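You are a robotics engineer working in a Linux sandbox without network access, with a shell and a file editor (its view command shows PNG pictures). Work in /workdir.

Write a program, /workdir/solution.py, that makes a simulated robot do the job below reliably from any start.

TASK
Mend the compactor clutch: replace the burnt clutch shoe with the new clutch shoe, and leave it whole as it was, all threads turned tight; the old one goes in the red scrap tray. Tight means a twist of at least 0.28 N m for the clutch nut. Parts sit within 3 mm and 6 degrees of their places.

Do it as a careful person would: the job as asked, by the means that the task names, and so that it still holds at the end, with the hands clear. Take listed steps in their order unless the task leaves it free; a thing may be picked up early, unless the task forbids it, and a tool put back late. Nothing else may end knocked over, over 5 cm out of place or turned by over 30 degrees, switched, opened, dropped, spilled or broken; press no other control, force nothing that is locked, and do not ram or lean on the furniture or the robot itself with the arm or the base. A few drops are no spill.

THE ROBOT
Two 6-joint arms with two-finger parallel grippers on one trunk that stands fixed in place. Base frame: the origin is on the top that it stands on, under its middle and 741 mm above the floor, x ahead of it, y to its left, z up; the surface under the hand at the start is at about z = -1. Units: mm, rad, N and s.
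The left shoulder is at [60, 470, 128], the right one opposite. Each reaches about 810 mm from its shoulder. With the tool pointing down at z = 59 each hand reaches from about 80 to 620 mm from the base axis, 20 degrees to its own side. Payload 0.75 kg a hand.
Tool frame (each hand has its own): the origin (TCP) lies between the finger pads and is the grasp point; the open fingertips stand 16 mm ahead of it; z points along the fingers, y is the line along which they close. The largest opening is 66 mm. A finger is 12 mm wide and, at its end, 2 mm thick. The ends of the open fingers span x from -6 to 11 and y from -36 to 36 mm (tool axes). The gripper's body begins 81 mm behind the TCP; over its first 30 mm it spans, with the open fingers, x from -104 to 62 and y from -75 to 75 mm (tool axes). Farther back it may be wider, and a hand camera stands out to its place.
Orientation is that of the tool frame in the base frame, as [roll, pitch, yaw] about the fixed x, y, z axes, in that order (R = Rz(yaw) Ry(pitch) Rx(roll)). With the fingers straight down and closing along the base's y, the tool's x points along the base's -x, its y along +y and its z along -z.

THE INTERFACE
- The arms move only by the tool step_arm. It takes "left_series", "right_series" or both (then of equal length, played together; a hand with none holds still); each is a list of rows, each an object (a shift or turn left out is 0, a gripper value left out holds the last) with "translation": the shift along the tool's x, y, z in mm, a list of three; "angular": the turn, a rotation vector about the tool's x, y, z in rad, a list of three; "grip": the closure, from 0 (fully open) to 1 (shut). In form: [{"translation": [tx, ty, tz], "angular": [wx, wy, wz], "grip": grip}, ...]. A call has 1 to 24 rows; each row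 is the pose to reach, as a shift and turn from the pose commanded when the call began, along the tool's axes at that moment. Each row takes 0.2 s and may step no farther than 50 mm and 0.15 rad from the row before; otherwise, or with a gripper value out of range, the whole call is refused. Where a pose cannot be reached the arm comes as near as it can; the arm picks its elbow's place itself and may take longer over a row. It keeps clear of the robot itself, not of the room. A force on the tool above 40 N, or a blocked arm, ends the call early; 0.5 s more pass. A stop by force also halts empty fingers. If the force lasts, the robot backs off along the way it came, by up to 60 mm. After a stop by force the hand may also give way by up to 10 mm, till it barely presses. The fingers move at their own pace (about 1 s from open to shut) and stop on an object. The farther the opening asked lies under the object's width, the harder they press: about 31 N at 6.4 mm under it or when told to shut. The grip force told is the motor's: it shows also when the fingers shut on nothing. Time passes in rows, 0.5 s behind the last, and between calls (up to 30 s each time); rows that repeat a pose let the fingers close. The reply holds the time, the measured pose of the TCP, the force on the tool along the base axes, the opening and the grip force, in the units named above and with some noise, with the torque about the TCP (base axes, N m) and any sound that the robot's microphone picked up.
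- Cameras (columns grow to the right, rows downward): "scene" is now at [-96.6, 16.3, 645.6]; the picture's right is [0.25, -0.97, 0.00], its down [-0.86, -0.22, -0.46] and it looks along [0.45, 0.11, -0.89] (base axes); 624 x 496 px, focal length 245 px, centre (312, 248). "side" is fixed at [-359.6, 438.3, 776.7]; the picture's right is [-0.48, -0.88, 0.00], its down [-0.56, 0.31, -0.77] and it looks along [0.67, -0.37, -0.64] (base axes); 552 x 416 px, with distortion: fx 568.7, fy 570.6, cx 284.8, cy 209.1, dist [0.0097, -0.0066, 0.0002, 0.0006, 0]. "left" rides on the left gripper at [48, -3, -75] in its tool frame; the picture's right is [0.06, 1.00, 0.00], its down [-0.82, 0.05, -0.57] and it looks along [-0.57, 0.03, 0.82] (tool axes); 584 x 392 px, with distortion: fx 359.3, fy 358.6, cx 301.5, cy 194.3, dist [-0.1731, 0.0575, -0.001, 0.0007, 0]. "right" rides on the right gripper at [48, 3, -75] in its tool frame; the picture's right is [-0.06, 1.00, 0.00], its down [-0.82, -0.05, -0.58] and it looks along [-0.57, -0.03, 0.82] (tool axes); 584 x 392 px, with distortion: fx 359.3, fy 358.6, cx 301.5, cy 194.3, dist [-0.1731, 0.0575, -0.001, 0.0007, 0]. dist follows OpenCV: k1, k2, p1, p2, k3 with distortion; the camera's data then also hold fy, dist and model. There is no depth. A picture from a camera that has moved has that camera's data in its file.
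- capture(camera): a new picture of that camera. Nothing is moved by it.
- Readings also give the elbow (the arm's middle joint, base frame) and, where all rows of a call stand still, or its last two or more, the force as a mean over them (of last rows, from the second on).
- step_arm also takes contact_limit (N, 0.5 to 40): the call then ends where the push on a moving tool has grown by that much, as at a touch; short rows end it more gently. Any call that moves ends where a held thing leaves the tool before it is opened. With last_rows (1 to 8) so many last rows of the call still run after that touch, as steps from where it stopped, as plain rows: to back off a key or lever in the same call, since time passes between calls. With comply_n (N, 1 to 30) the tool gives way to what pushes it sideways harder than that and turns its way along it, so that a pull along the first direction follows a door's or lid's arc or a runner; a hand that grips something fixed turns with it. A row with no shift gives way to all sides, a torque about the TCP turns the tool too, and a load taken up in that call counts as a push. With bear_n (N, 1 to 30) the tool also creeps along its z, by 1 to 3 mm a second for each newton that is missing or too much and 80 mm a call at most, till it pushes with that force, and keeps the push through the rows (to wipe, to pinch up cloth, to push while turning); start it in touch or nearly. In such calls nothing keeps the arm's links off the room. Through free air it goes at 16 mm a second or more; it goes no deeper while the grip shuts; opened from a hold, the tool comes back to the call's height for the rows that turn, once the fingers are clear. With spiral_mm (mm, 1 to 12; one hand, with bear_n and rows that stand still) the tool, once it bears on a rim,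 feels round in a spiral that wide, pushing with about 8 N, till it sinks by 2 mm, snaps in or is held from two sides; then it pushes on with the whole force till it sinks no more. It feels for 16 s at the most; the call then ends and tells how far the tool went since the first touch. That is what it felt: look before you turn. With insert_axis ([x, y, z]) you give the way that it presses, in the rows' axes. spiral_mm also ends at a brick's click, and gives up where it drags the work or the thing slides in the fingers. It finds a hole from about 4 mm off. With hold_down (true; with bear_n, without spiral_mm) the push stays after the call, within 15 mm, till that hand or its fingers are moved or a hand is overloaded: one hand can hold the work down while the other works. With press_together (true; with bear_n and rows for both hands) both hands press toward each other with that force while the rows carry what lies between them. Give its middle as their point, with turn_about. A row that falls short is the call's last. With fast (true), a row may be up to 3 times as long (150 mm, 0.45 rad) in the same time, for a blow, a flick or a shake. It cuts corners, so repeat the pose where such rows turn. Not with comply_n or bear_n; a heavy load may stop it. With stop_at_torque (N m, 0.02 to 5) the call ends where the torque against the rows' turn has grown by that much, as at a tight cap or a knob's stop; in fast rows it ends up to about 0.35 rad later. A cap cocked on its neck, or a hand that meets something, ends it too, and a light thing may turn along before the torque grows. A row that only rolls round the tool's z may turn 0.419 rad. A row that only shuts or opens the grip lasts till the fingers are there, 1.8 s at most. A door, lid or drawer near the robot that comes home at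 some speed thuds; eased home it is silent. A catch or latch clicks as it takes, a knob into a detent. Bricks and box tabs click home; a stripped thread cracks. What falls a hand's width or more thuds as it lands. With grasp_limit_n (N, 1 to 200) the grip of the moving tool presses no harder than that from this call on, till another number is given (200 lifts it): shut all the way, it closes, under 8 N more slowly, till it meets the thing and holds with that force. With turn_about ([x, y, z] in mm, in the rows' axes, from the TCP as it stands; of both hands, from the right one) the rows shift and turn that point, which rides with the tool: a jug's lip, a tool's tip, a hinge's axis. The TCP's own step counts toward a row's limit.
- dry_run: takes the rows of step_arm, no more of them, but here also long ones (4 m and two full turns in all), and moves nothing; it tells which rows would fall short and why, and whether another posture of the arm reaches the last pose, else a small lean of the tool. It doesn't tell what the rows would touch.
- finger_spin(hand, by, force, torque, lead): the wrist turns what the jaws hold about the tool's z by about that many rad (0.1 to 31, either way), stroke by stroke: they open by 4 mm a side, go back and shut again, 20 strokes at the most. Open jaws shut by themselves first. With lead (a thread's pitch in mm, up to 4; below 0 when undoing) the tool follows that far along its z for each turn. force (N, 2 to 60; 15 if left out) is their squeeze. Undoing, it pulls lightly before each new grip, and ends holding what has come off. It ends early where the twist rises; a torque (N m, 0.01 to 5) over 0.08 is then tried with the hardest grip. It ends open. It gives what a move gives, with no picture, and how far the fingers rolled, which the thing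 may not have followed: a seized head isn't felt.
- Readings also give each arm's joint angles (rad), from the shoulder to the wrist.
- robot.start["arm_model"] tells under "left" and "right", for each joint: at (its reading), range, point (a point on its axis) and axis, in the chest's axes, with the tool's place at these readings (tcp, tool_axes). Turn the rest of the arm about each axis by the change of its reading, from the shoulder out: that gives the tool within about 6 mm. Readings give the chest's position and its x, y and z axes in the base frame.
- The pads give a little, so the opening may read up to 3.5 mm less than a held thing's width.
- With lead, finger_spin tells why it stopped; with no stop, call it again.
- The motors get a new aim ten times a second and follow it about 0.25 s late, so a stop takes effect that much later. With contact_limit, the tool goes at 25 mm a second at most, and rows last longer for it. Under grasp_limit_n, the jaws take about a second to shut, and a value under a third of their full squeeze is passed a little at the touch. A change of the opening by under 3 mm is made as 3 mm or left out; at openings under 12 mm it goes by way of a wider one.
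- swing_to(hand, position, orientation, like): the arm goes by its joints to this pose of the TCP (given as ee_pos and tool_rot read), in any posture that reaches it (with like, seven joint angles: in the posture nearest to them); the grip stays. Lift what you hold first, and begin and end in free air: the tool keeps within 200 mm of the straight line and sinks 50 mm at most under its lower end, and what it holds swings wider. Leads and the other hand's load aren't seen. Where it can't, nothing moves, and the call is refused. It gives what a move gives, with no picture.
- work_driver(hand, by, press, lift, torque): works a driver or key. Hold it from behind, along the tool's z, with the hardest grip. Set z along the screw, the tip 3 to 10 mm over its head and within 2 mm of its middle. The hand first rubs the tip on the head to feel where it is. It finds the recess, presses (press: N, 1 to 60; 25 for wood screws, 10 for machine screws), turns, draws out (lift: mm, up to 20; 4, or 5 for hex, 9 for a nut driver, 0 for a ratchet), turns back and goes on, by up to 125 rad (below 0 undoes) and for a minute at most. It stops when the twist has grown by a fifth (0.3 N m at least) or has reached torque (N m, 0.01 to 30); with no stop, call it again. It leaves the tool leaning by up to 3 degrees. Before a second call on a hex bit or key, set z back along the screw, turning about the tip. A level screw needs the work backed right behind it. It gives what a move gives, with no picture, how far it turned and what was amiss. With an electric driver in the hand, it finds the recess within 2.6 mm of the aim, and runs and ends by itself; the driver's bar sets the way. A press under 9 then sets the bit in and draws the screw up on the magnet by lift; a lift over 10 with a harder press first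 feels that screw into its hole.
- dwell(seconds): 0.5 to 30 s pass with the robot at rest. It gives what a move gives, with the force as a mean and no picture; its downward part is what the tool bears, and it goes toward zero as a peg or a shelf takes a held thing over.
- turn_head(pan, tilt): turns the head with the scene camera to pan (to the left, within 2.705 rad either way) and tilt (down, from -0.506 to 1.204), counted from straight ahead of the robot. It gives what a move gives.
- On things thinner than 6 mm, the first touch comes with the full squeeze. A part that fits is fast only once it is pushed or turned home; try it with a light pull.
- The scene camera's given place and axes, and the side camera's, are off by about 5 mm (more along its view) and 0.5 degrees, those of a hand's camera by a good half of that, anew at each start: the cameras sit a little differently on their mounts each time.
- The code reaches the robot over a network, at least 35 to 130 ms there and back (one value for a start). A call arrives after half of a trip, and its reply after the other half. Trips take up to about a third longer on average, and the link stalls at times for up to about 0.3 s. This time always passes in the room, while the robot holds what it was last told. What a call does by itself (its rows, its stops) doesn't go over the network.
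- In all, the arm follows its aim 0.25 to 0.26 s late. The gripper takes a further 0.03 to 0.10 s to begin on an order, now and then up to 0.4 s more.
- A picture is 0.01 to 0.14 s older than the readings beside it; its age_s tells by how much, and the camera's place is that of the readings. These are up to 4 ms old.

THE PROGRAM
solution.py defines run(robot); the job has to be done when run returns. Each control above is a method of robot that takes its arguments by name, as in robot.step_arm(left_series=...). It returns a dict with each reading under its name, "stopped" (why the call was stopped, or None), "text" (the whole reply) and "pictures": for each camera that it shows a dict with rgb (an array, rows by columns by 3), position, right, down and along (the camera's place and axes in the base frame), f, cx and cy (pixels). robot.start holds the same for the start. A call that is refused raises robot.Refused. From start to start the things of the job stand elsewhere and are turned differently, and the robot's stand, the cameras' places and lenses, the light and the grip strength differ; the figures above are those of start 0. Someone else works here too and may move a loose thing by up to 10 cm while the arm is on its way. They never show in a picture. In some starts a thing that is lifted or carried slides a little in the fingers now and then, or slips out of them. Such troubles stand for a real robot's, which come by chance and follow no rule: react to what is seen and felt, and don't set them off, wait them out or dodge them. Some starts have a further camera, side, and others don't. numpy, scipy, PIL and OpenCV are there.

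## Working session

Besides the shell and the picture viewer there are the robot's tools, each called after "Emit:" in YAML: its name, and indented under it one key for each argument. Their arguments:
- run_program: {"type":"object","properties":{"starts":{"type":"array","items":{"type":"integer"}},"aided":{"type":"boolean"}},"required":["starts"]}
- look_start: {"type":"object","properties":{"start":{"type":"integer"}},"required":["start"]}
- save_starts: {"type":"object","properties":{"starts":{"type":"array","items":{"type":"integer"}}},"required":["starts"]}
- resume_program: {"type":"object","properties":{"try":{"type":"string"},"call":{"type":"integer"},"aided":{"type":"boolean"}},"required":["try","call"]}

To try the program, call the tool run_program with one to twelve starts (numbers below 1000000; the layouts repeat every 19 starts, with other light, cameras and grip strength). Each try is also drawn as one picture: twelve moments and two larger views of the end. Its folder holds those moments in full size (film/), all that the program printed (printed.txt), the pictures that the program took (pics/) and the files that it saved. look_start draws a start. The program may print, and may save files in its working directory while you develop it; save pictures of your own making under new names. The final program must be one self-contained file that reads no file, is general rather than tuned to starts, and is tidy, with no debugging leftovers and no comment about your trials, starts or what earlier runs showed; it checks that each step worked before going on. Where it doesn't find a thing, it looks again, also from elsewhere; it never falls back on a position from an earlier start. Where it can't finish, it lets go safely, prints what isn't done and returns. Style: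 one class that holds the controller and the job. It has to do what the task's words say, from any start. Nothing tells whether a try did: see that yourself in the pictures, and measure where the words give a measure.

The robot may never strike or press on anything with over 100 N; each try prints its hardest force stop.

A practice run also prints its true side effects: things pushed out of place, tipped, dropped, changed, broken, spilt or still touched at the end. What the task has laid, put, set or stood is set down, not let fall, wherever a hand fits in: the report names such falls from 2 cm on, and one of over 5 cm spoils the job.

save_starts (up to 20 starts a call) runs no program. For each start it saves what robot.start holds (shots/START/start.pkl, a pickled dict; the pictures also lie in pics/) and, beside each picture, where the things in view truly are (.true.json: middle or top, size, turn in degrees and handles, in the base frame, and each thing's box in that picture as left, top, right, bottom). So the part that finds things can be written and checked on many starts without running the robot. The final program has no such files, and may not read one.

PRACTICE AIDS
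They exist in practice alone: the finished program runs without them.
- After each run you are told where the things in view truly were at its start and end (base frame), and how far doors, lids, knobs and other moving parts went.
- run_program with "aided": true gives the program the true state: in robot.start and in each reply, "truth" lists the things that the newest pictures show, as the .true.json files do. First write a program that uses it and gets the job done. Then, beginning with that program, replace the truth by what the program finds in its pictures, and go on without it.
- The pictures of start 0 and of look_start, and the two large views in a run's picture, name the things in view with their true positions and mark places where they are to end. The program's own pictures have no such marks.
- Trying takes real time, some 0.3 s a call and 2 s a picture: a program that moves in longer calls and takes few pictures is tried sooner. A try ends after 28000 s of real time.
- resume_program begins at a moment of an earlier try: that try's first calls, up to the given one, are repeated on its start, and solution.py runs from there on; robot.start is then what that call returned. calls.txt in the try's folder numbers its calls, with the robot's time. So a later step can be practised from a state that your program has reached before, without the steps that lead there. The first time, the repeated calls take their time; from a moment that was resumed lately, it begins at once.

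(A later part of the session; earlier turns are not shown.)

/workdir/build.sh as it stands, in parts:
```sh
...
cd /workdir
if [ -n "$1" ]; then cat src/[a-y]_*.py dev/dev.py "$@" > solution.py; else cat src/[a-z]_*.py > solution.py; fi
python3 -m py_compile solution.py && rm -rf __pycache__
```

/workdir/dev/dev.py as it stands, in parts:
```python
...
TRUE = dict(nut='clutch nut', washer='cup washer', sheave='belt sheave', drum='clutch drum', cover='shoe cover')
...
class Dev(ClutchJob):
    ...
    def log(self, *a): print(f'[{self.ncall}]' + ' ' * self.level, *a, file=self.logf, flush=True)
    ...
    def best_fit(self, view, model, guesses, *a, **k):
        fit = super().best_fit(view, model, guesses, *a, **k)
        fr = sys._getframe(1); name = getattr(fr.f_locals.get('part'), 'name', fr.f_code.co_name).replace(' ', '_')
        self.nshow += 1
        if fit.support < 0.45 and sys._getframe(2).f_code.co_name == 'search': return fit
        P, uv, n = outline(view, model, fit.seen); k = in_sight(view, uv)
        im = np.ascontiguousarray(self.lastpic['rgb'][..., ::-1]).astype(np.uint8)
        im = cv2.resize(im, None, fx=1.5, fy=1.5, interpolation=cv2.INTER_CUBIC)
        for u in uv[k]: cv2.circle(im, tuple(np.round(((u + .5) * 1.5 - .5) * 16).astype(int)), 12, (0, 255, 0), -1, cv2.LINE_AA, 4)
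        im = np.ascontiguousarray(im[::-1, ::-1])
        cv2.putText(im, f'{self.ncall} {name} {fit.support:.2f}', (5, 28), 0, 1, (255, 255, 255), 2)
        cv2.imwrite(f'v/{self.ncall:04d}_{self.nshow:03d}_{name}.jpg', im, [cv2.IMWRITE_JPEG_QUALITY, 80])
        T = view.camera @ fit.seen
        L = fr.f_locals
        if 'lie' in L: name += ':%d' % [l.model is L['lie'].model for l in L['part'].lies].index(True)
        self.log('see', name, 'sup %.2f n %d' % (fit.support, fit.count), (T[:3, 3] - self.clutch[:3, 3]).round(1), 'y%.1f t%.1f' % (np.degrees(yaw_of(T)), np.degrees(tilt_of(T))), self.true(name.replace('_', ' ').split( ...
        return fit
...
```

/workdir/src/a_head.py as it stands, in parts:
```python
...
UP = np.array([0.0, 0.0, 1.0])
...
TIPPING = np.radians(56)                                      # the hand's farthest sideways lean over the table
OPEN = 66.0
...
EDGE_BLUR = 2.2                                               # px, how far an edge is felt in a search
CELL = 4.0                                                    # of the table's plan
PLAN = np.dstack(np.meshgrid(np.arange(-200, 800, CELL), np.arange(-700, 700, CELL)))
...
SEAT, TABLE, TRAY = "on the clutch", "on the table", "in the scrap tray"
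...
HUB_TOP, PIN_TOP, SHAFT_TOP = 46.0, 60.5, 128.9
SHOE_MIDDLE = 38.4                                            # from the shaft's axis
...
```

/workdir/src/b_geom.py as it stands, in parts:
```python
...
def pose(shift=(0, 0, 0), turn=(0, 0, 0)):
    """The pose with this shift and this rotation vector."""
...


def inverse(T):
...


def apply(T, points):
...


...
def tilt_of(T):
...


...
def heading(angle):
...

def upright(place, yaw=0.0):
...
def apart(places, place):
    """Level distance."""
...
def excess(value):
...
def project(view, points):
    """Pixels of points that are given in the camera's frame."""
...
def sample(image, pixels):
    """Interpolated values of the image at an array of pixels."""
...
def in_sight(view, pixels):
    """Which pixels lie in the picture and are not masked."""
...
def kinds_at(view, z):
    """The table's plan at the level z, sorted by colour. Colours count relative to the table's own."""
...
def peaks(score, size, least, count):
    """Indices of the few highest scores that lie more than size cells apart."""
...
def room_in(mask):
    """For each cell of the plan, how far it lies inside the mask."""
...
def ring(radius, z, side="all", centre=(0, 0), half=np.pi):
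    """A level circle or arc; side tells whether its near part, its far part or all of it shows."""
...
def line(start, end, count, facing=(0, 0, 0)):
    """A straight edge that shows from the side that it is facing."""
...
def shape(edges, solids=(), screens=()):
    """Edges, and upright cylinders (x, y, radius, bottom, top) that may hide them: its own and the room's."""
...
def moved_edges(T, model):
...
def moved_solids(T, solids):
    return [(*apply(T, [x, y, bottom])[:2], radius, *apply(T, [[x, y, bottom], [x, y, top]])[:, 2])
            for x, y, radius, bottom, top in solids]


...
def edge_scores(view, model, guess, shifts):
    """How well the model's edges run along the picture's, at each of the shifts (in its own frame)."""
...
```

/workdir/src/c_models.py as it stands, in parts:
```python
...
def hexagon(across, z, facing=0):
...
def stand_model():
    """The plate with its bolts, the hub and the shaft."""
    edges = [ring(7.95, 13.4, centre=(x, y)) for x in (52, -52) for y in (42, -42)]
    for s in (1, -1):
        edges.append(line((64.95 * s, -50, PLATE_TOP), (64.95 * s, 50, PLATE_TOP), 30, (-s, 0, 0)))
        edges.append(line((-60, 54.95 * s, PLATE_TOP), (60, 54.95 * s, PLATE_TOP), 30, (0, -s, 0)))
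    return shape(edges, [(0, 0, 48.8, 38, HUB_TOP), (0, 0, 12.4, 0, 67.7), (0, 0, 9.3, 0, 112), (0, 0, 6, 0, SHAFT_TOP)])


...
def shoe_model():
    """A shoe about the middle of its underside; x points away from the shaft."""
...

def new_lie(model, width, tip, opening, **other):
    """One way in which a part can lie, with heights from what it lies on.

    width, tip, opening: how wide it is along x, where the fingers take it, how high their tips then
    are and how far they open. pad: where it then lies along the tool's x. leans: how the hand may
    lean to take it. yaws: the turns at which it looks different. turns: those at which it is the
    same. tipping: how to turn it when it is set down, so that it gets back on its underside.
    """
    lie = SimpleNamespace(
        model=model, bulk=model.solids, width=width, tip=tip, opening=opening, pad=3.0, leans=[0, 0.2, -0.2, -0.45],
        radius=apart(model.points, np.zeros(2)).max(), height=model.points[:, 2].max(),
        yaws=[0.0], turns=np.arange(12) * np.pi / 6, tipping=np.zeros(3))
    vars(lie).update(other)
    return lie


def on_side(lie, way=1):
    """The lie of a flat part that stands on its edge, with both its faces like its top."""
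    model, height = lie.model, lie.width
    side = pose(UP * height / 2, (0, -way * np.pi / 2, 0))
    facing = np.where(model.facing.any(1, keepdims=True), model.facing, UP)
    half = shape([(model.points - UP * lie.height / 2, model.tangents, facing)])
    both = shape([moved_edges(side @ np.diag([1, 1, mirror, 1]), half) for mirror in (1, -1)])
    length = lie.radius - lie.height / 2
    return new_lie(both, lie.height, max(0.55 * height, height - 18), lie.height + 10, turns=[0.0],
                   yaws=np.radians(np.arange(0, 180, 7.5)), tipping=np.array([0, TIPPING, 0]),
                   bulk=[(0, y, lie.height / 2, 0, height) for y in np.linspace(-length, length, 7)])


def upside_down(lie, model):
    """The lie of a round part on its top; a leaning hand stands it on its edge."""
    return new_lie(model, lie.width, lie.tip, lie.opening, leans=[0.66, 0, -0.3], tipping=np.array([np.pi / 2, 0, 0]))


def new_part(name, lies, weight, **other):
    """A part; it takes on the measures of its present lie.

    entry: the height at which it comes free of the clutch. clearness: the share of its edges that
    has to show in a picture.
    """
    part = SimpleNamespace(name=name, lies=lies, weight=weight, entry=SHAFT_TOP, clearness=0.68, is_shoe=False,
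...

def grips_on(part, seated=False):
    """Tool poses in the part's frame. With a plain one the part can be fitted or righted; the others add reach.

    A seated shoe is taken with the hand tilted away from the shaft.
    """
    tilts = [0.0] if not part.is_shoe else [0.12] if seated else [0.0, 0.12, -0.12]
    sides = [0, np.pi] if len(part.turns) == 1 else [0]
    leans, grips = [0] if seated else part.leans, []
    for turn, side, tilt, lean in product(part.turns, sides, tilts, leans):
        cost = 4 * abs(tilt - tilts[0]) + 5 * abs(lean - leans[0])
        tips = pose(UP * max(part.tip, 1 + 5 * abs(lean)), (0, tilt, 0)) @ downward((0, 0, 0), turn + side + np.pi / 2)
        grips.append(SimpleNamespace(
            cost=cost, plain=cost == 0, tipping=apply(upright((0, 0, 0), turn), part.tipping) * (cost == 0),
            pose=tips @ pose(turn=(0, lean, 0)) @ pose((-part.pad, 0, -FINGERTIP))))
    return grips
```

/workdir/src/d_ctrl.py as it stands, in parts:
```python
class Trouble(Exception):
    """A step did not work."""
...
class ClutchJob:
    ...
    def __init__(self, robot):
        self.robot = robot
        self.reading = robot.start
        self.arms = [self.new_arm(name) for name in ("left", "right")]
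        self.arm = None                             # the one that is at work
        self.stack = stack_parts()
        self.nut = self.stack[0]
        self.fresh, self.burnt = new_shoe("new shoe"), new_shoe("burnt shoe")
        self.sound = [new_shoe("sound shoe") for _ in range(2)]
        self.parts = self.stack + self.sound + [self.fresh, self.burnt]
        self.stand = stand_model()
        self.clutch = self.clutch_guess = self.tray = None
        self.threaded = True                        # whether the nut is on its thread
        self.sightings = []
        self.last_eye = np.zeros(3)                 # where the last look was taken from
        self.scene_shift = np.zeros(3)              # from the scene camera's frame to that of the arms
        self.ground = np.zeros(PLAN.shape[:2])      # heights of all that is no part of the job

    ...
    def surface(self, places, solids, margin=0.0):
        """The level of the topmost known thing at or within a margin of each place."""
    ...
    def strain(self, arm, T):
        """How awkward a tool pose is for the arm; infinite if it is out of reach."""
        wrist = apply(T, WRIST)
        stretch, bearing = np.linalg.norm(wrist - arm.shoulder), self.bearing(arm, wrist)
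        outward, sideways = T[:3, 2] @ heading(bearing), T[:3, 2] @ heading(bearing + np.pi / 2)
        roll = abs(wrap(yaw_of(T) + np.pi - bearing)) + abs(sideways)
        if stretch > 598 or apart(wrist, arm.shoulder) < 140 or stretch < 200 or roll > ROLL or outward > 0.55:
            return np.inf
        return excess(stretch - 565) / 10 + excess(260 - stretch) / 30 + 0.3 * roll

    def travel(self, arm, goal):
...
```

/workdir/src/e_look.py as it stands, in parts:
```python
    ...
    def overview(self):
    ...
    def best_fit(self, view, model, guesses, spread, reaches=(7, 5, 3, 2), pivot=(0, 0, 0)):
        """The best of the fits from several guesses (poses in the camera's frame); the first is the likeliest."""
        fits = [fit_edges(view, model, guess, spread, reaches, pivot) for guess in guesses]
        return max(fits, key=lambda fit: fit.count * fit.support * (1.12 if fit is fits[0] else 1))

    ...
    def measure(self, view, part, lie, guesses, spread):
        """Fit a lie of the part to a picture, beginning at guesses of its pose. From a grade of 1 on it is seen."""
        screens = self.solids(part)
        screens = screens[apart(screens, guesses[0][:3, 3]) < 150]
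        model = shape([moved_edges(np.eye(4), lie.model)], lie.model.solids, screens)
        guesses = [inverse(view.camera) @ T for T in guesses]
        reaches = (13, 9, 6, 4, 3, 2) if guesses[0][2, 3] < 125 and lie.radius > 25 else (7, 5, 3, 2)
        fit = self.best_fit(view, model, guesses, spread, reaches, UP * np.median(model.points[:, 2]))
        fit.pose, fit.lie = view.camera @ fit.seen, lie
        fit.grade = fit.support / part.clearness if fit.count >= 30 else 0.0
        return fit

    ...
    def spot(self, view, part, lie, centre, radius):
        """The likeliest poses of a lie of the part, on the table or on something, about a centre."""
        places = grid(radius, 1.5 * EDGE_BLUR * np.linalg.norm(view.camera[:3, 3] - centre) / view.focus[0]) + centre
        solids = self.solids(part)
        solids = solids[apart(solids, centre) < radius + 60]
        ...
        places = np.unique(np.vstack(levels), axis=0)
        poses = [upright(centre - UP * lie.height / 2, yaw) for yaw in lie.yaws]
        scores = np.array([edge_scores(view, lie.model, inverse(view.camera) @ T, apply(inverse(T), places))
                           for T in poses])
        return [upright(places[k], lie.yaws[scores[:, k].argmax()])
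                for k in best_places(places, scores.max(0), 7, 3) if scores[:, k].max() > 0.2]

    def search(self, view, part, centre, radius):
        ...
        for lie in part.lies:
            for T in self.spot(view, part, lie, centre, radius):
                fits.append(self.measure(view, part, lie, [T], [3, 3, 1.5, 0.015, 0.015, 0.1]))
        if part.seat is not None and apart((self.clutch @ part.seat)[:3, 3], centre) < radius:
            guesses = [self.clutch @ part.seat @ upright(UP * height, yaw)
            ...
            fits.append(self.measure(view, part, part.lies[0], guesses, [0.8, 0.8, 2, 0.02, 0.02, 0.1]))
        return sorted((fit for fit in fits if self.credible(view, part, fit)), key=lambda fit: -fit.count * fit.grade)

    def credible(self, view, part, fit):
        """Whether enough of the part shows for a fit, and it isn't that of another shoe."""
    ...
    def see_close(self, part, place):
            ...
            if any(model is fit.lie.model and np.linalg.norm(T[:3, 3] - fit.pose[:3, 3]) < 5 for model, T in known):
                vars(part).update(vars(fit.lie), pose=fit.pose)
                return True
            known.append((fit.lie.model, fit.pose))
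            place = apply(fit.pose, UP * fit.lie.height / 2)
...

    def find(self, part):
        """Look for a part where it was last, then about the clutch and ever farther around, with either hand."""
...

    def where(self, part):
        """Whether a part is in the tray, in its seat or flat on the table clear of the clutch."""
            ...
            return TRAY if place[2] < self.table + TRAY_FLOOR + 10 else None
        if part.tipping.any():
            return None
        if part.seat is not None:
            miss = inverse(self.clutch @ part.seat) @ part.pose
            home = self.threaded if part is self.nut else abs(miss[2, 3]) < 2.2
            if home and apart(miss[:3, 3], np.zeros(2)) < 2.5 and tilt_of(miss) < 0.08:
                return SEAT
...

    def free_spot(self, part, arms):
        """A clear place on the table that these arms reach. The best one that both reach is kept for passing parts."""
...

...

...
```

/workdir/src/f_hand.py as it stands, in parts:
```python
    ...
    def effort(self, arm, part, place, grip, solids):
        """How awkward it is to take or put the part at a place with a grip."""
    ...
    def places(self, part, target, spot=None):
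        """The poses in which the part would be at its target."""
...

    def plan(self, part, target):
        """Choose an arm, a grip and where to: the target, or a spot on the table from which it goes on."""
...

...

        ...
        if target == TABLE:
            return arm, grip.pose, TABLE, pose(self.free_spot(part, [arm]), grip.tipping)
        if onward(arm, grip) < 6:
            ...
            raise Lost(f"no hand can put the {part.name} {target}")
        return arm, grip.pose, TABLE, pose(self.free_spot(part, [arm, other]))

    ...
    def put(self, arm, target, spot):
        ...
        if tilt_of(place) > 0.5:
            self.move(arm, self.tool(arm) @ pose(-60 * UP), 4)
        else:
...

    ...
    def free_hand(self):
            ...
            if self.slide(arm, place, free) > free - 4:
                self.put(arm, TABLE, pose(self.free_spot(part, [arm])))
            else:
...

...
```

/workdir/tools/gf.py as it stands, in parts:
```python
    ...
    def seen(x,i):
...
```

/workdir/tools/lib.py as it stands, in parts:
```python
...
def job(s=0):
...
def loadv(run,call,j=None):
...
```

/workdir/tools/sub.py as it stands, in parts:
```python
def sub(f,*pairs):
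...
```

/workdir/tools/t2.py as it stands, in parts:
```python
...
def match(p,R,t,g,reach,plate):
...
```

View /workdir/view/a.png

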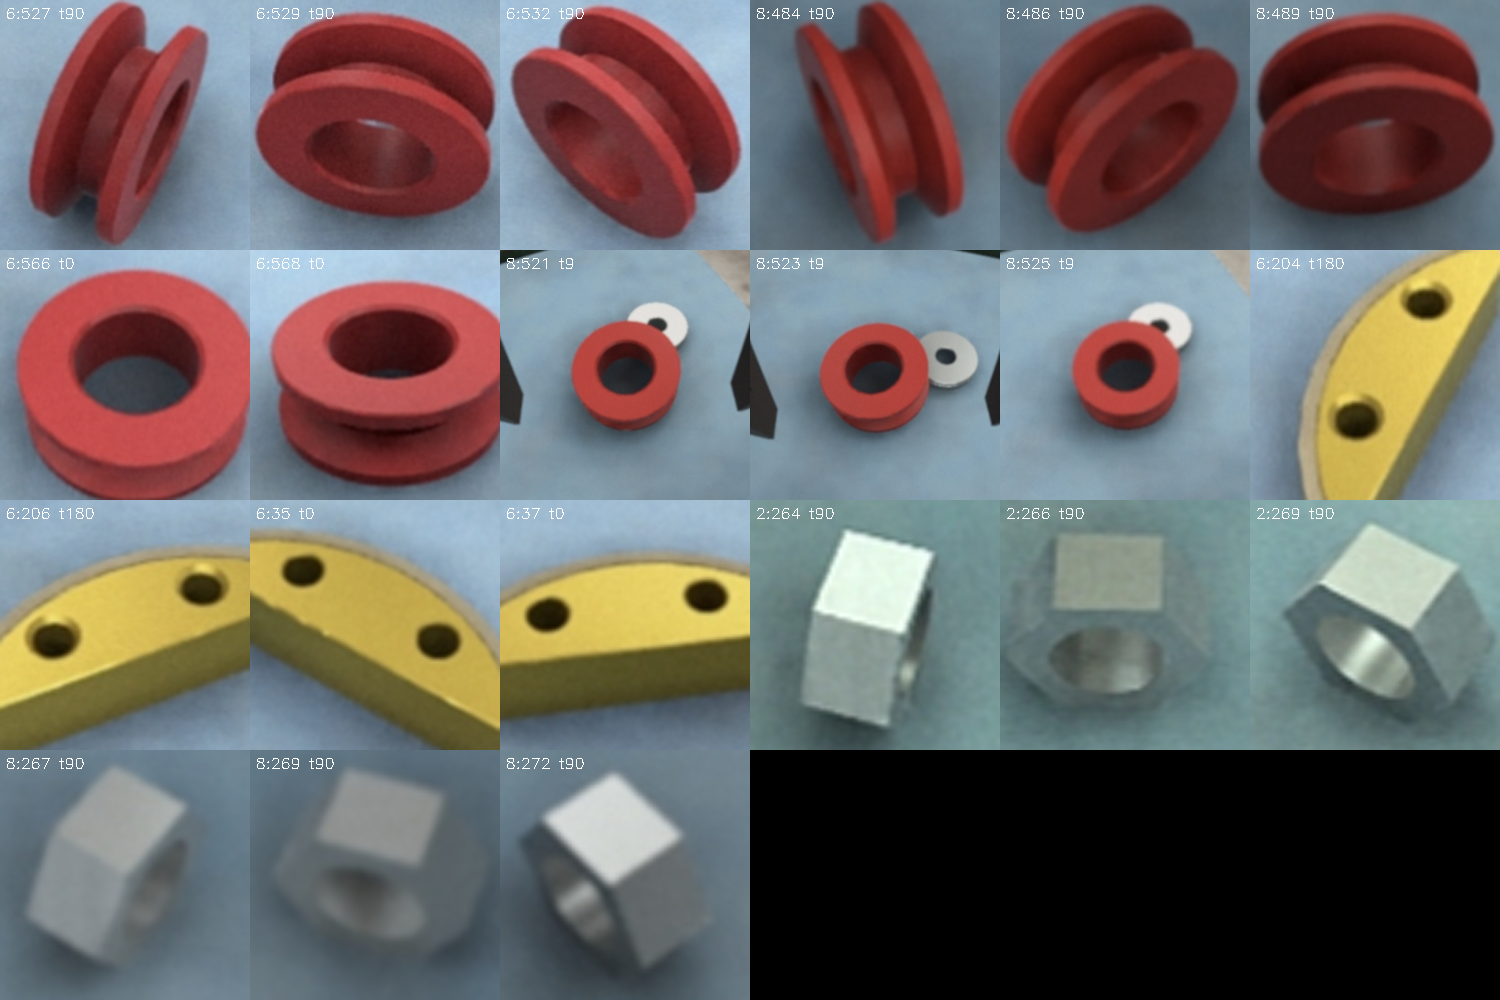

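```bash
cd /workdir
cat > /tmp/e.py <<'E'
exec(open('tools/sub.py').read())
def cut(path,a,b,new):
    s=open(path).read(); i=s.index(a); j=s.index(b,i) if b else len(s); open(path,'w').write(s[:i]+new+s[j:])
cut('src/c_models.py','def new_lie(','def grips_on(','''def new_lie(model, width, tip, opening, **other):
    """One way in which a part can lie, with heights from what it lies on.

    width, tip, opening: how wide it is along x, where the fingers take it, how high their tips then
    are and how far they open. pad: where it then lies along the tool's x. leans: how the hand may
    lean to take it. yaws: the turns at which it looks different. turns: those at which it is the
    same. slants: how it may be propped up. top: where the part's top faces. tipping: how to turn it
    when it is set down, to get it back on its underside.
    """
    lie = SimpleNamespace(
        model=model, bulk=model.solids, width=width, tip=tip, opening=opening, pad=3.0, leans=[0, 0.2, -0.2, -0.45],
        radius=apart(model.points, np.zeros(2)).max(), height=model.points[:, 2].max(),
        yaws=[0.0], turns=np.arange(12) * np.pi / 6, slants=[np.eye(4)], top=UP, tipping=np.zeros(3))
    return varied(lie, **other)


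def varied(thing, **changes):
    return SimpleNamespace(**{**vars(thing), **changes})


def propped(lie):
    """The lie of a part that rests on something low with one side."""
    angles = np.arange(2) * np.pi if len(lie.turns) == 1 else np.arange(8) * np.pi / 4
    return varied(lie, slants=[pose(UP * 6, heading(angle) * min(0.4, 6 / lie.radius)) for angle in angles])


def on_side(lie, way=1, more_edges=()):
    """The lie of a flat part that stands on its edge, with its own x up (or down) and its top towards -x."""
    model, height = lie.model, lie.width
    facing = np.where(model.facing.any(1, keepdims=True), model.facing, UP)
    half = shape([(model.points, model.tangents, facing), *more_edges])
    side = pose(UP * height / 2, (0, -np.pi / 2, 0))
    both = shape([moved_edges(side @ np.diag([way, 1, s, 1]) @ pose(-UP * lie.height / 2), half) for s in (1, -1)])
    length = lie.radius - lie.height / 2
    return new_lie(both, lie.height, max(0.55 * height, height - 18), lie.height + 10, turns=[0.0],
                   yaws=np.radians(np.arange(0, 180, 7.5)), top=heading(np.pi), tipping=np.array([0, TIPPING, 0]),
                   bulk=[(0, y, lie.height / 2, 0, height) for y in np.linspace(-length, length, 7)])


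def new_part(name, lies, weight, **other):
    """A part; it takes on the measures of its present lie.

    entry: the height at which it comes free of the clutch. clearness: the share of its edges that
    has to show in a picture.
    """
    part = varied(lies[0], name=name, lies=lies + [propped(lies[0])], weight=weight, entry=SHAFT_TOP, clearness=0.68,
                  is_shoe=False, pose=None, seat=None)
    return varied(part, **other)


def new_nut():
    model = shape(hexagon(19.1, 9.6) + hexagon(19.1, 0, 1) + [ring(6.24, 9.6)], [(0, 0, 9.6, 0, 9.6)])
    flat = new_lie(model, 19.1, 1.3, 33, pad=0.0, yaws=np.radians(np.arange(0, 60, 15)), turns=np.arange(6) * np.pi / 3)
    corners = [heading((k + 0.5) * np.pi / 3) * 11 for k in range(6)]
    side = on_side(flat, more_edges=[line(corner + UP, corner + UP * 4.8, 4, corner) for corner in corners])
    return new_part("nut", [flat, side], 0.2, seat=pose(UP * 117.2), clearness=0.6)


def new_washer():
    rim = [ring(19.9, 8), ring(19.9, 0, "near")]
    flat = new_lie(shape(rim + [ring(6.5, 8)], [(0, 0, 19.9, 0, 8)]), 39.8, 1.5, 54)
    overturned = varied(flat, model=shape(rim + [ring(10.8, 8), ring(6.5, 0, "far")]), top=-UP,
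                        leans=[0.66, 0, -0.3], tipping=np.array([np.pi / 2, 0, 0]))
    return new_part("washer", [flat, on_side(flat), overturned], 0.4, seat=pose(UP * 109.1))


def new_shoe(name, either_way_up=False):
    model = shoe_model()
    flat = new_lie(model, 22.8, 13, 31, yaws=np.radians(np.arange(0, 360, 7.5)), turns=[0.0])
    countersinks = [ring(5.2, 19.9, centre=hole) for hole in SHOE_HOLES]
    overturned = varied(flat, model=shape([moved_edges(np.eye(4), model)] + countersinks, model.solids), top=-UP,
                        tipping=np.array([0, -TIPPING, 0]))
    lies = [flat, on_side(flat), on_side(flat, -1)] + ([] if either_way_up else [overturned])
    return new_part(name, lies, 1.5, is_shoe=True, entry=PIN_TOP)


def stack_parts():
    """The parts that lie over the shoes, from the top down."""
    sheave = shape([ring(29, 21.5), ring(16.6, 22), ring(29, 0.6, "near")], [(0, 0, 29, 0, 22)])
    sheave = new_lie(sheave, 58, 13, OPEN)
    drum = shape([ring(54.45, 36.9), ring(54.45, 0, "near"), ring(15, 59.7), ring(10, 59.3), ring(15, 37.6, "near")],
                 [(0, 0, 54.4, 0, 37), (0, 0, 15, 37, 59.5)])
    cover = shape([ring(45.8, 2.2), ring(17, 15.7), ring(9.87, 15.2), ring(17, 2.8, "near")],
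                  [(0, 0, 45.8, 0, 2.4), (0, 0, 17, 2, 15.4)])
    return [new_nut(), new_washer(),
            new_part("sheave", [sheave, on_side(sheave)], 3.0, seat=pose(UP * 86.3)),
            new_part("drum", [new_lie(drum, 30, 41, 44)], 6.0, seat=pose(UP * 49)),
            new_part("cover", [new_lie(cover, 33.6, 5, 48)], 2.0, seat=pose(UP * 67))]


''')
sub('src/c_models.py',('''    for s in (1, -1):
        edges += [ring(4, 19.85, centre=(37.15 - SHOE_MIDDLE, 15.05 * s)), line(corner * [1, s, 1], end * [1, s, 1], 6)]
''','''    edges += [ring(4, 19.85, centre=hole) for hole in SHOE_HOLES]
    edges += [line(corner * [1, s, 1], end * [1, s, 1], 6) for s in (1, -1)]
'''))
sub('src/a_head.py',('PITCH =','SHOE_HOLES = [(-1.25, 15.05), (-1.25, -15.05)]\nPITCH ='))
sub('src/b_geom.py',('''    return [(*apply(T, [x, y, bottom])[:2], radius, *apply(T, [[x, y, bottom], [x, y, top]])[:, 2])
            for x, y, radius, bottom, top in solids]
''','''    """Upright cylinders that stand for the moved ones, also where those are tilted."""
    ends = [(apply(T, [[x, y, bottom], [x, y, top]]), radius) for x, y, radius, bottom, top in solids]
    return [(*axis.mean(0)[:2], radius, axis[0, 2], axis[1, 2] + radius * np.sin(excess(tilt_of(T) - 0.05)))
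            for axis, radius in ends]
'''))
sub('src/d_ctrl.py',('new_shoe("burnt shoe")','new_shoe("burnt shoe", either_way_up=True)'),
('''        return excess(stretch - 565) / 10 + excess(260 - stretch) / 30 + 0.3 * roll
''','''        past_mast = excess(-np.sign(arm.shoulder[1]) * T[1, 3]) * excess(200 - T[0, 3])
        return excess(stretch - 565) / 10 + excess(260 - stretch) / 30 + 0.3 * roll + past_mast / 3000
'''))
sub('src/e_look.py',
('''        model = shape([moved_edges(np.eye(4), lie.model)], lie.model.solids, screens)
''','''        model = varied(lie.model, screens=screens[apart(screens, guesses[0][:3, 3]) < 150])
'''),
('''        screens = screens[apart(screens, guesses[0][:3, 3]) < 150]
''',''),
('''        poses = [upright(centre - UP * lie.height / 2, yaw) for yaw in lie.yaws]
        scores = np.array([edge_scores(view, lie.model, inverse(view.camera) @ T, apply(inverse(T), places))
                           for T in poses])
        return [upright(places[k], lie.yaws[scores[:, k].argmax()])
''','''        poses = [upright((0, 0, 0), yaw) @ slant for yaw in lie.yaws for slant in lie.slants]
        scores = np.array([edge_scores(view, lie.model, inverse(view.camera) @ pose(centre) @ T,
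                                       (places - centre) @ T[:3, :3]) for T in poses])
        return [pose(places[k]) @ poses[scores[:, k].argmax()]
'''),
('''            for T in self.spot(view, part, lie, centre, radius):
                fits.append(self.measure(view, part, lie, [T], [3, 3, 1.5, 0.015, 0.015, 0.1]))
''','''            spread = [4, 4, 4, 0.1, 0.1, 0.1] if len(lie.slants) > 1 else [3, 3, 1.5, 0.015, 0.015, 0.1]
            fits += [self.measure(view, part, lie, [T], spread) for T in self.spot(view, part, lie, centre, radius)]
'''),
('''        return sorted((fit for fit in fits if self.credible(view, part, fit)), key=lambda fit: -fit.count * fit.grade)
''','''        return sorted((fit for fit in fits if self.credible(view, part, fit)),
                      key=lambda fit: -fit.count * fit.grade * (LIKELIER if fit.lie is part.lies[0] else 1))
'''),
('(1.12 if fit is','(LIKELIER if fit is'),
('''                vars(part).update(vars(fit.lie), pose=fit.pose)
                return True
''','''                self.adopt(part, fit)
                return True
'''),
('''    def find(self, part):''','''    def adopt(self, part, fit):
        """Take a fit as the part's pose. On its side both faces look alike: its top is the one nearer to where it was."""
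        swapped = part.pose is not None and (fit.pose[:2, :2] @ fit.lie.top[:2]) @ (part.pose[:2, :3] @ part.top) < 0
        vars(part).update(vars(fit.lie), pose=fit.pose @ upright((0, 0, 0), np.pi * swapped))

    def find(self, part):'''),
('''        if part.tipping.any():
            return None
''','''        if part.tipping.any() or tilt_of(part.pose) > 0.08:
            return None
'''),
(' < 2.5 and tilt_of(miss) < 0.08:',' < 2.5:'))
sub('src/a_head.py',('CELL = 4.0','LIKELIER = 1.12                                               # how much better a rival has to fit than the likeliest\nCELL = 4.0'))
cut('src/e_look.py','    def free_spot(',None,'''    def free_spots(self, part, arms):
        """Clear places on the table that these arms reach, the best first. The best that both reach is kept for passing parts."""
        bare = cv2.medianBlur(np.uint8(kinds_at(self.overview(), self.table).bare), 3) > 0
        room = room_in(bare & (self.surface(PLAN, self.solids(part), 3) <= self.table))
        distance = apart(PLAN, self.clutch[:3, 3])
        hemmed = excess(150 - distance) + excess(150 - apart(PLAN, np.zeros(2))) + excess(-PLAN[..., 0])
        hemmed += 0.3 * (excess(110 - room_in(self.ground < 100)) + excess(PLAN[..., 0] - self.clutch[0, 3] - 40))

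        def best(radius, arms):
            flaws = hemmed + excess(max(radius + 20, 56) - room)
            flaws += sum(excess(np.abs(apart(PLAN, arm.shoulder) - 395) - 130) for arm in arms)
            merit = (room > radius + 8) / (distance + 10 * flaws + 1)
            return [np.r_[PLAN[cell], self.table] for cell in peaks(merit, 10, 0, 20)]

        for kept in best(self.burnt.radius, self.arms)[:2 - len(arms)]:
            room = np.minimum(room, apart(PLAN, kept) - 66)
        return best(part.radius + part.height * part.tipping.any(), arms)
''')
sub('src/f_hand.py',
('pose(self.free_spot(part, [arm]), grip.tipping)','self.choose_spot(part, [arm], grip.pose, grip.tipping)'),
('pose(self.free_spot(part, [arm, other]))','self.choose_spot(part, [arm, other], grip.pose)'),
('pose(self.free_spot(part, [arm]))','self.choose_spot(part, [arm], inverse(arm.held))'),
('''    def plan(self''','''    def choose_spot(self, part, arms, grip, tipping=(0, 0, 0)):
        """A free spot for these arms, where the first can set the part down with a grip and a tipping."""
        spots, solids = [pose(place, tipping) for place in self.free_spots(part, arms)], self.solids(part)
        efforts = [min(self.effort(arms[0], part, place, grip, solids) for place in self.places(part, TABLE, spot))
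                   + 0.25 * rank for rank, spot in enumerate(spots)]
        if min(efforts, default=np.inf) == np.inf:
            raise Trouble(f"there is no room on the table for the {part.name}")
        return spots[np.argmin(efforts)]

    def plan(self'''),
('pose(-60 * UP)','pose(-25 * UP)'))
sub('dev/dev.py',("[l.model is L['lie'].model for l in L['part'].lies].index(True)","[l.model is L['lie'].model and l.slants is L['lie'].slants for l in L['part'].lies].index(True)"))
E
python3 /tmp/e.py && ./build.sh dev/full.py && python3 tools/s4.py 3 029_start2:405:washer:105,-498,4 029_start2:410:washer:105,-498,4 029_start6:204:new:222,-452,10 029_start6:206:new:222,-452,10 029_start6:35:new 029_start8:521:sheave:132,-645,15 029_start8:269:nut:-237,-126,10 029_start2:266:nut:-275,-54,10
```

```text
029_start2:405:washer:105,-498,4 lie 2 sup 0.87 n 118 grade 1.29 [ 105.37 -497.32   -0.81] y5 t0 True
029_start2:405:washer:105,-498,4 lie 0 sup 0.82 n 95 grade 1.20 [ 105.18 -497.16   -0.54] y-6 t0 True
029_start2:405:washer:105,-498,4 lie 3 sup 0.64 n 74 grade 0.95 [ 100.98 -494.54    3.68] y0 t11 True
029_start2:410:washer:105,-498,4 lie 2 sup 0.88 n 119 grade 1.29 [ 106.93 -496.44   -0.75] y5 t0 True
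029_start2:410:washer:105,-498,4 lie 0 sup 0.82 n 96 grade 1.21 [ 106.91 -496.24   -0.54] y-6 t0 True
029_start2:410:washer:105,-498,4 lie 3 sup 0.62 n 71 grade 0.91 [ 107.12 -494.04    0.6 ] y-2 t15 True
029_start6:204:new:222,-452,10 lie 0 sup 0.94 n 190 grade 1.38 [ 219.37 -453.98    0.27] y60 t0 True
029_start6:204:new:222,-452,10 lie 4 sup 0.95 n 192 grade 1.39 [ 219.02 -453.87    0.7 ] y60 t1 True
029_start6:204:new:222,-452,10 lie 3 sup 0.85 n 206 grade 1.25 [ 219.37 -454.02    0.39] y60 t0 True
029_start6:206:new:222,-452,10 lie 0 sup 0.88 n 179 grade 1.30 [ 219.41 -453.98    1.1 ] y59 t2 True
029_start6:206:new:222,-452,10 lie 4 sup 0.88 n 179 grade 1.30 [ 219.09 -454.01    1.59] y59 t2 True
029_start6:206:new:222,-452,10 lie 3 sup 0.81 n 195 grade 1.19 [ 219.47 -453.98    1.05] y59 t1 True
029_start6:35:new lie 0 sup 1.00 n 203 grade 1.47 [ -57.78 -232.93    0.95] y-21 t1 True
029_start6:35:new lie 4 sup 1.00 n 203 grade 1.47 [ -58.29 -233.32    1.67] y-21 t2 True
029_start6:35:new lie 4 sup 1.00 n 203 grade 1.47 [ -58.04 -233.11    1.39] y-21 t1 True
029_start8:521:sheave:132,-645,15 lie 2 sup 0.79 n 139 grade 1.15 [ 131.96 -647.21    4.17] y1 t8 True
029_start8:521:sheave:132,-645,15 lie 2 sup 0.78 n 138 grade 1.14 [ 132.01 -647.16    4.14] y-0 t8 True
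029_start8:521:sheave:132,-645,15 lie 0 sup 0.35 n 63 grade 0.52 [ 132.39 -646.99    1.7 ] y-4 t1 True
029_start8:269:nut:-237,-126,10 lie 1 sup 0.77 n 82 grade 1.28 [-237.5  -125.09    0.59] y146 t0 True
029_start8:269:nut:-237,-126,10 lie 2 sup 0.52 n 41 grade 0.86 [-230.46 -133.68    5.11] y12 t28 True
029_start8:269:nut:-237,-126,10 lie 0 sup 0.40 n 36 grade 0.67 [-236.6  -131.37   -0.11] y19 t0 True
029_start2:266:nut:-275,-54,10 lie 1 sup 0.80 n 79 grade 1.33 [-275.71  -55.58    0.83] y153 t0 True
029_start2:266:nut:-275,-54,10 lie 2 sup 0.64 n 57 grade 1.07 [-265.34  -61.41    6.88] y36 t23 True
029_start2:266:nut:-275,-54,10 lie 2 sup 0.45 n 38 grade 0.75 [-275.74  -55.78    5.89] y45 t27 True
```

View /workdir/view/a.png

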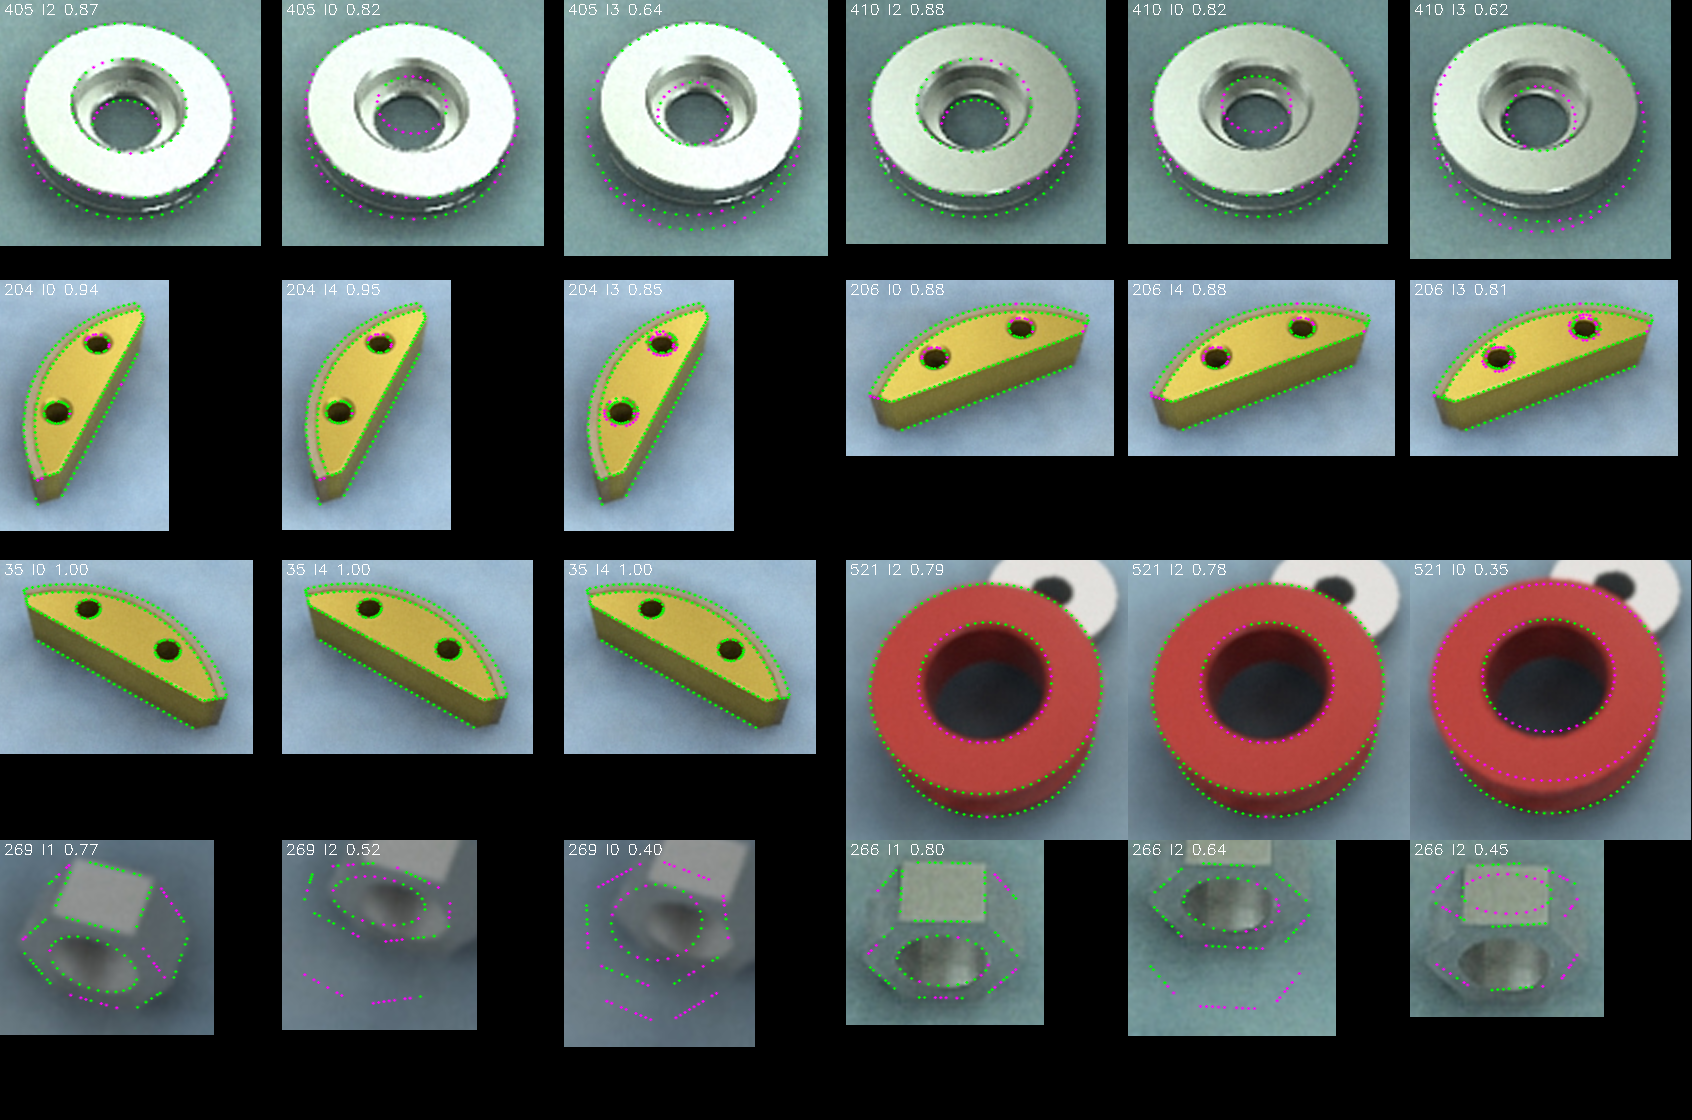

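```bash
cd /workdir && cat > /tmp/a.py <<'E'
exec(open('/workdir/tools/lib.py').read())
import re,os
out=[]
for d in sorted(glob.glob('/workdir/runs/02[689]_*')):
    run=os.path.basename(d); seen=set()
    for l in open(d+'/log.txt'):
        m=re.match(r'\[(\d+)\] +see new_shoe(:0)? sup (\S+) n \d+ \[(.*?)\] y(\S+) t(\S+) TRUE.* t(\d+)',l)
        if not m or float(m[3])<.72 or float(m[6])>9 or m[1] in seen: continue
        P=np.array(m[4].split(),float)
        if P[2]>8: continue
        seen.add(m[1]); j=job(); v=loadv(run,int(m[1]),j); p=j.fresh
        f=j.measure(v,p,p,[upright(j.clutch[:3,3]+P,np.radians(float(m[5])))],[1,1,1,.02,.02,.02])
        eye=inverse(f.seen)[:3,3]; a0=np.arctan2(-eye[1],-eye[0])
        R=np.array([2.5,3.5,4,4.5,5,5.5,6.5]); A=a0+np.linspace(-.9,.9,9)
        pts=np.array([[[ [h[0]+r*np.cos(a),h[1]+r*np.sin(a),20] for a in np.r_[A,A+np.pi]] for r in R] for h in SHOE_HOLES])
        c=sample(v.smooth,project(v,apply(f.seen,pts)))[...,:2].mean(-1); c/=np.median(c[:,-1])
        dev=np.abs(c-1)
        out.append((int(m[7]),run,m[1],np.linalg.norm(eye),np.degrees(np.arctan2(np.hypot(*eye[:2]),eye[2])),dev[:,:,:9].mean((0,2)),dev[:,:,9:].mean((0,2))))
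for o in sorted(out,key=lambda o:(o[0],o[3]>150,-o[5][4])): print(o[0],o[1][2:3]+o[1][9:],o[2],'d%.0f a%.0f'%o[3:5],o[5][1:],o[6][2:5])
E
python3 /tmp/a.py
```

```text
0 60 409 d118 a25 [0.71 0.41 0.14 0.18 0.2  0.2 ] [0.57 0.17 0.19]
0 89 291 d129 a21 [0.64 0.31 0.11 0.18 0.18 0.17] [0.48 0.08 0.16]
0 814 369 d127 a19 [0.73 0.43 0.15 0.18 0.18 0.17] [0.63 0.14 0.13]
0 60 345 d130 a20 [0.71 0.4  0.13 0.17 0.18 0.18] [0.55 0.16 0.19]
0 96 145 d130 a21 [0.49 0.26 0.19 0.16 0.07 0.08] [0.71 0.48 0.18]
0 92 36 d132 a22 [0.56 0.27 0.14 0.16 0.17 0.14] [0.49 0.15 0.2 ]
0 60 327 d130 a19 [0.68 0.39 0.1  0.15 0.15 0.15] [0.56 0.14 0.15]
0 87 317 d131 a20 [0.46 0.13 0.19 0.14 0.15 0.13] [0.46 0.16 0.14]
0 82 382 d130 a20 [0.73 0.38 0.09 0.14 0.14 0.13] [0.54 0.09 0.14]
0 92 75 d132 a21 [0.58 0.29 0.11 0.13 0.15 0.14] [0.46 0.13 0.12]
0 814 337 d124 a11 [0.6  0.33 0.11 0.13 0.12 0.11] [0.55 0.16 0.02]
0 81 348 d125 a20 [0.46 0.17 0.14 0.12 0.12 0.11] [0.43 0.1  0.14]
0 85 333 d127 a30 [0.52 0.24 0.12 0.12 0.13 0.12] [0.51 0.17 0.14]
0 84 336 d133 a22 [0.6  0.28 0.09 0.11 0.12 0.11] [0.51 0.1  0.11]
0 60 423 d130 a20 [0.73 0.45 0.13 0.11 0.12 0.12] [0.56 0.14 0.12]
0 85 370 d131 a21 [0.66 0.34 0.08 0.11 0.12 0.11] [0.5  0.11 0.09]
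0 98 46 d129 a20 [0.3  0.11 0.17 0.1  0.09 0.1 ] [0.37 0.14 0.13]
0 66 309 d129 a22 [0.65 0.39 0.12 0.08 0.09 0.09] [0.56 0.17 0.12]
0 84 306 d126 a12 [0.66 0.33 0.05 0.07 0.07 0.07] [0.55 0.15 0.05]
0 96 42 d133 a21 [0.59 0.3  0.07 0.06 0.07 0.06] [0.54 0.15 0.1 ]
0 98 81 d128 a20 [0.51 0.22 0.06 0.06 0.07 0.07] [0.44 0.14 0.09]
0 83 346 d131 a20 [0.56 0.23 0.09 0.05 0.06 0.06] [0.49 0.07 0.06]
0 82 355 d125 a29 [0.72 0.43 0.14 0.01 0.01 0.02] [0.58 0.13 0.05]
0 96 133 d198 a33 [0.51 0.36 0.27 0.21 0.13 0.01] [0.62 0.37 0.15]
0 96 140 d196 a32 [0.46 0.32 0.24 0.18 0.11 0.01] [0.65 0.41 0.18]
0 84 299 d201 a32 [0.47 0.23 0.11 0.1  0.09 0.09] [0.45 0.17 0.08]
0 87 309 d194 a61 [0.34 0.24 0.16 0.1  0.07 0.07] [0.24 0.14 0.06]
0 98 36 d190 a36 [0.57 0.37 0.2  0.08 0.03 0.05] [0.33 0.15 0.05]
0 814 330 d206 a37 [0.4  0.13 0.12 0.08 0.07 0.07] [0.27 0.07 0.06]
0 60 320 d186 a63 [0.28 0.2  0.12 0.07 0.05 0.04] [0.3  0.2  0.12]
0 98 41 d193 a33 [0.34 0.15 0.06 0.07 0.09 0.11] [0.21 0.11 0.12]
0 98 71 d189 a30 [0.42 0.23 0.08 0.07 0.08 0.08] [0.36 0.14 0.07]
0 92 66 d189 a34 [0.54 0.34 0.18 0.07 0.02 0.02] [0.41 0.21 0.09]
0 92 68 d192 a34 [0.49 0.29 0.13 0.06 0.06 0.07] [0.38 0.18 0.07]
0 92 28 d193 a32 [0.5  0.3  0.13 0.06 0.05 0.06] [0.33 0.14 0.04]
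0 92 133 d192 a33 [0.53 0.33 0.17 0.06 0.01 0.01] [0.36 0.17 0.05]
0 82 347 d200 a32 [0.51 0.32 0.16 0.06 0.03 0.07] [0.36 0.17 0.05]
0 92 70 d193 a33 [0.52 0.33 0.16 0.06 0.02 0.02] [0.37 0.18 0.06]
0 98 75 d193 a33 [0.47 0.29 0.15 0.06 0.01 0.  ] [0.42 0.22 0.09]
0 66 305 d200 a31 [0.55 0.34 0.16 0.05 0.01 0.03] [0.41 0.16 0.03]
0 98 144 d194 a34 [0.6  0.37 0.17 0.05 0.01 0.01] [0.51 0.23 0.06]
0 60 341 d221 a21 [0.69 0.44 0.17 0.05 0.04 0.07] [0.45 0.17 0.04]
0 98 73 d192 a34 [0.45 0.27 0.13 0.05 0.02 0.03] [0.34 0.16 0.05]
0 92 30 d189 a34 [0.53 0.33 0.16 0.04 0.02 0.05] [0.37 0.16 0.04]
0 84 329 d204 a32 [0.57 0.35 0.16 0.04 0.01 0.03] [0.43 0.17 0.04]
0 83 339 d200 a33 [0.43 0.26 0.12 0.04 0.01 0.01] [0.39 0.21 0.09]
0 98 39 d193 a33 [0.37 0.18 0.06 0.04 0.04 0.04] [0.33 0.17 0.07]
0 89 287 d205 a32 [0.6  0.37 0.16 0.04 0.01 0.07] [0.4  0.16 0.03]
0 82 378 d203 a32 [0.66 0.41 0.16 0.04 0.01 0.01] [0.55 0.24 0.05]
0 60 419 d204 a32 [0.64 0.39 0.16 0.03 0.01 0.01] [0.51 0.24 0.07]
0 96 35 d189 a32 [0.52 0.31 0.12 0.03 0.01 0.04] [0.34 0.1  0.01]
0 92 135 d196 a34 [0.43 0.25 0.11 0.03 0.01 0.01] [0.38 0.19 0.07]
0 85 363 d203 a32 [0.52 0.27 0.09 0.03 0.04 0.04] [0.42 0.16 0.03]
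0 814 365 d202 a32 [0.64 0.38 0.14 0.03 0.03 0.05] [0.46 0.15 0.03]
0 96 37 d192 a33 [0.57 0.34 0.14 0.03 0.03 0.06] [0.35 0.12 0.04]
0 81 342 d205 a34 [0.53 0.3  0.11 0.02 0.01 0.06] [0.41 0.15 0.02]
0 85 328 d201 a32 [0.49 0.26 0.09 0.02 0.02 0.02] [0.43 0.18 0.05]
180 96 137 d193 a34 [0.46 0.35 0.29 0.2  0.1  0.03] [0.72 0.5  0.25]
180 96 204 d196 a32 [0.4  0.23 0.16 0.14 0.09 0.04] [0.54 0.3  0.1 ]
180 96 135 d194 a33 [0.37 0.21 0.16 0.12 0.07 0.01] [0.57 0.33 0.13]
180 96 206 d193 a32 [0.28 0.16 0.14 0.1  0.06 0.07] [0.58 0.32 0.12]
```

```bash
cd /workdir && python3 - <<'E'
s=open('/tmp/a.py').read()
i=s.index("        R=np.array([2.5"); 
s=s[:i]+'''        A=np.arange(24)*np.pi/12
        pts=np.array([[[ [h[0]+r*np.cos(a),h[1]+r*np.sin(a),20] for a in A] for h in SHOE_HOLES] for r in (5.1,6.8)])
        uv=project(v,apply(f.seen,pts)); c=sample(v.smooth,uv)[...,:2].mean(-1); ok=in_sight(v,uv).all(0)
        d=(1-c[0]/c[1])[ok]
        fl=run=='029_start6' and (130<int(m[1])<150 or int(m[1])>200)
        out.append((fl,np.linalg.norm(eye),np.degrees(np.arctan2(np.hypot(*eye[:2]),eye[2])),np.abs(d).mean(),d.mean()))
for fl in (0,1):
    for far in (0,1): print(fl,far,' '.join('%.3f/%.3f%s'%(o[3],o[4],'*' if o[2]>45 else '') for o in sorted(out,key=lambda o:-o[3]) if o[0]==fl and (o[1]>150)==far))
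'''
open('/tmp/b.py','w').write(s)
E
python3 /tmp/b.py
```

```text
0 0 0.086/-0.081 0.069/-0.059 0.061/-0.043 0.059/-0.050 0.057/-0.033 0.054/-0.035 0.051/-0.045 0.051/-0.029 0.051/-0.041 0.050/-0.040 0.049/-0.027 0.049/-0.033 0.049/-0.035 0.048/-0.037 0.047/-0.035 0.045/-0.028 0.043/-0.033 0.041/-0.005 0.037/-0.026 0.030/-0.016 0.027/-0.003 0.026/0.007
0 1 0.071/0.031* 0.068/0.015 0.067/-0.018 0.064/0.017 0.063/0.004 0.063/-0.013 0.061/0.011 0.055/-0.009 0.055/-0.015 0.055/0.007 0.054/-0.000 0.054/0.011 0.053/0.032* 0.053/-0.015 0.053/-0.012 0.052/0.013 0.051/-0.015 0.051/-0.025 0.049/-0.018 0.047/0.022 0.045/-0.012 0.044/0.010 0.042/-0.009 0.042/-0.017 0.041/0.009 0.041/0.021 0.040/0.017 0.038/0.008 0.038/0.019 0.036/-0.025 0.035/-0.005 0.028/-0.006
1 0 0.153/0.138
1 1 0.171/0.171 0.162/0.155 0.160/0.153 0.127/0.097 0.125/0.092 0.116/0.091
```

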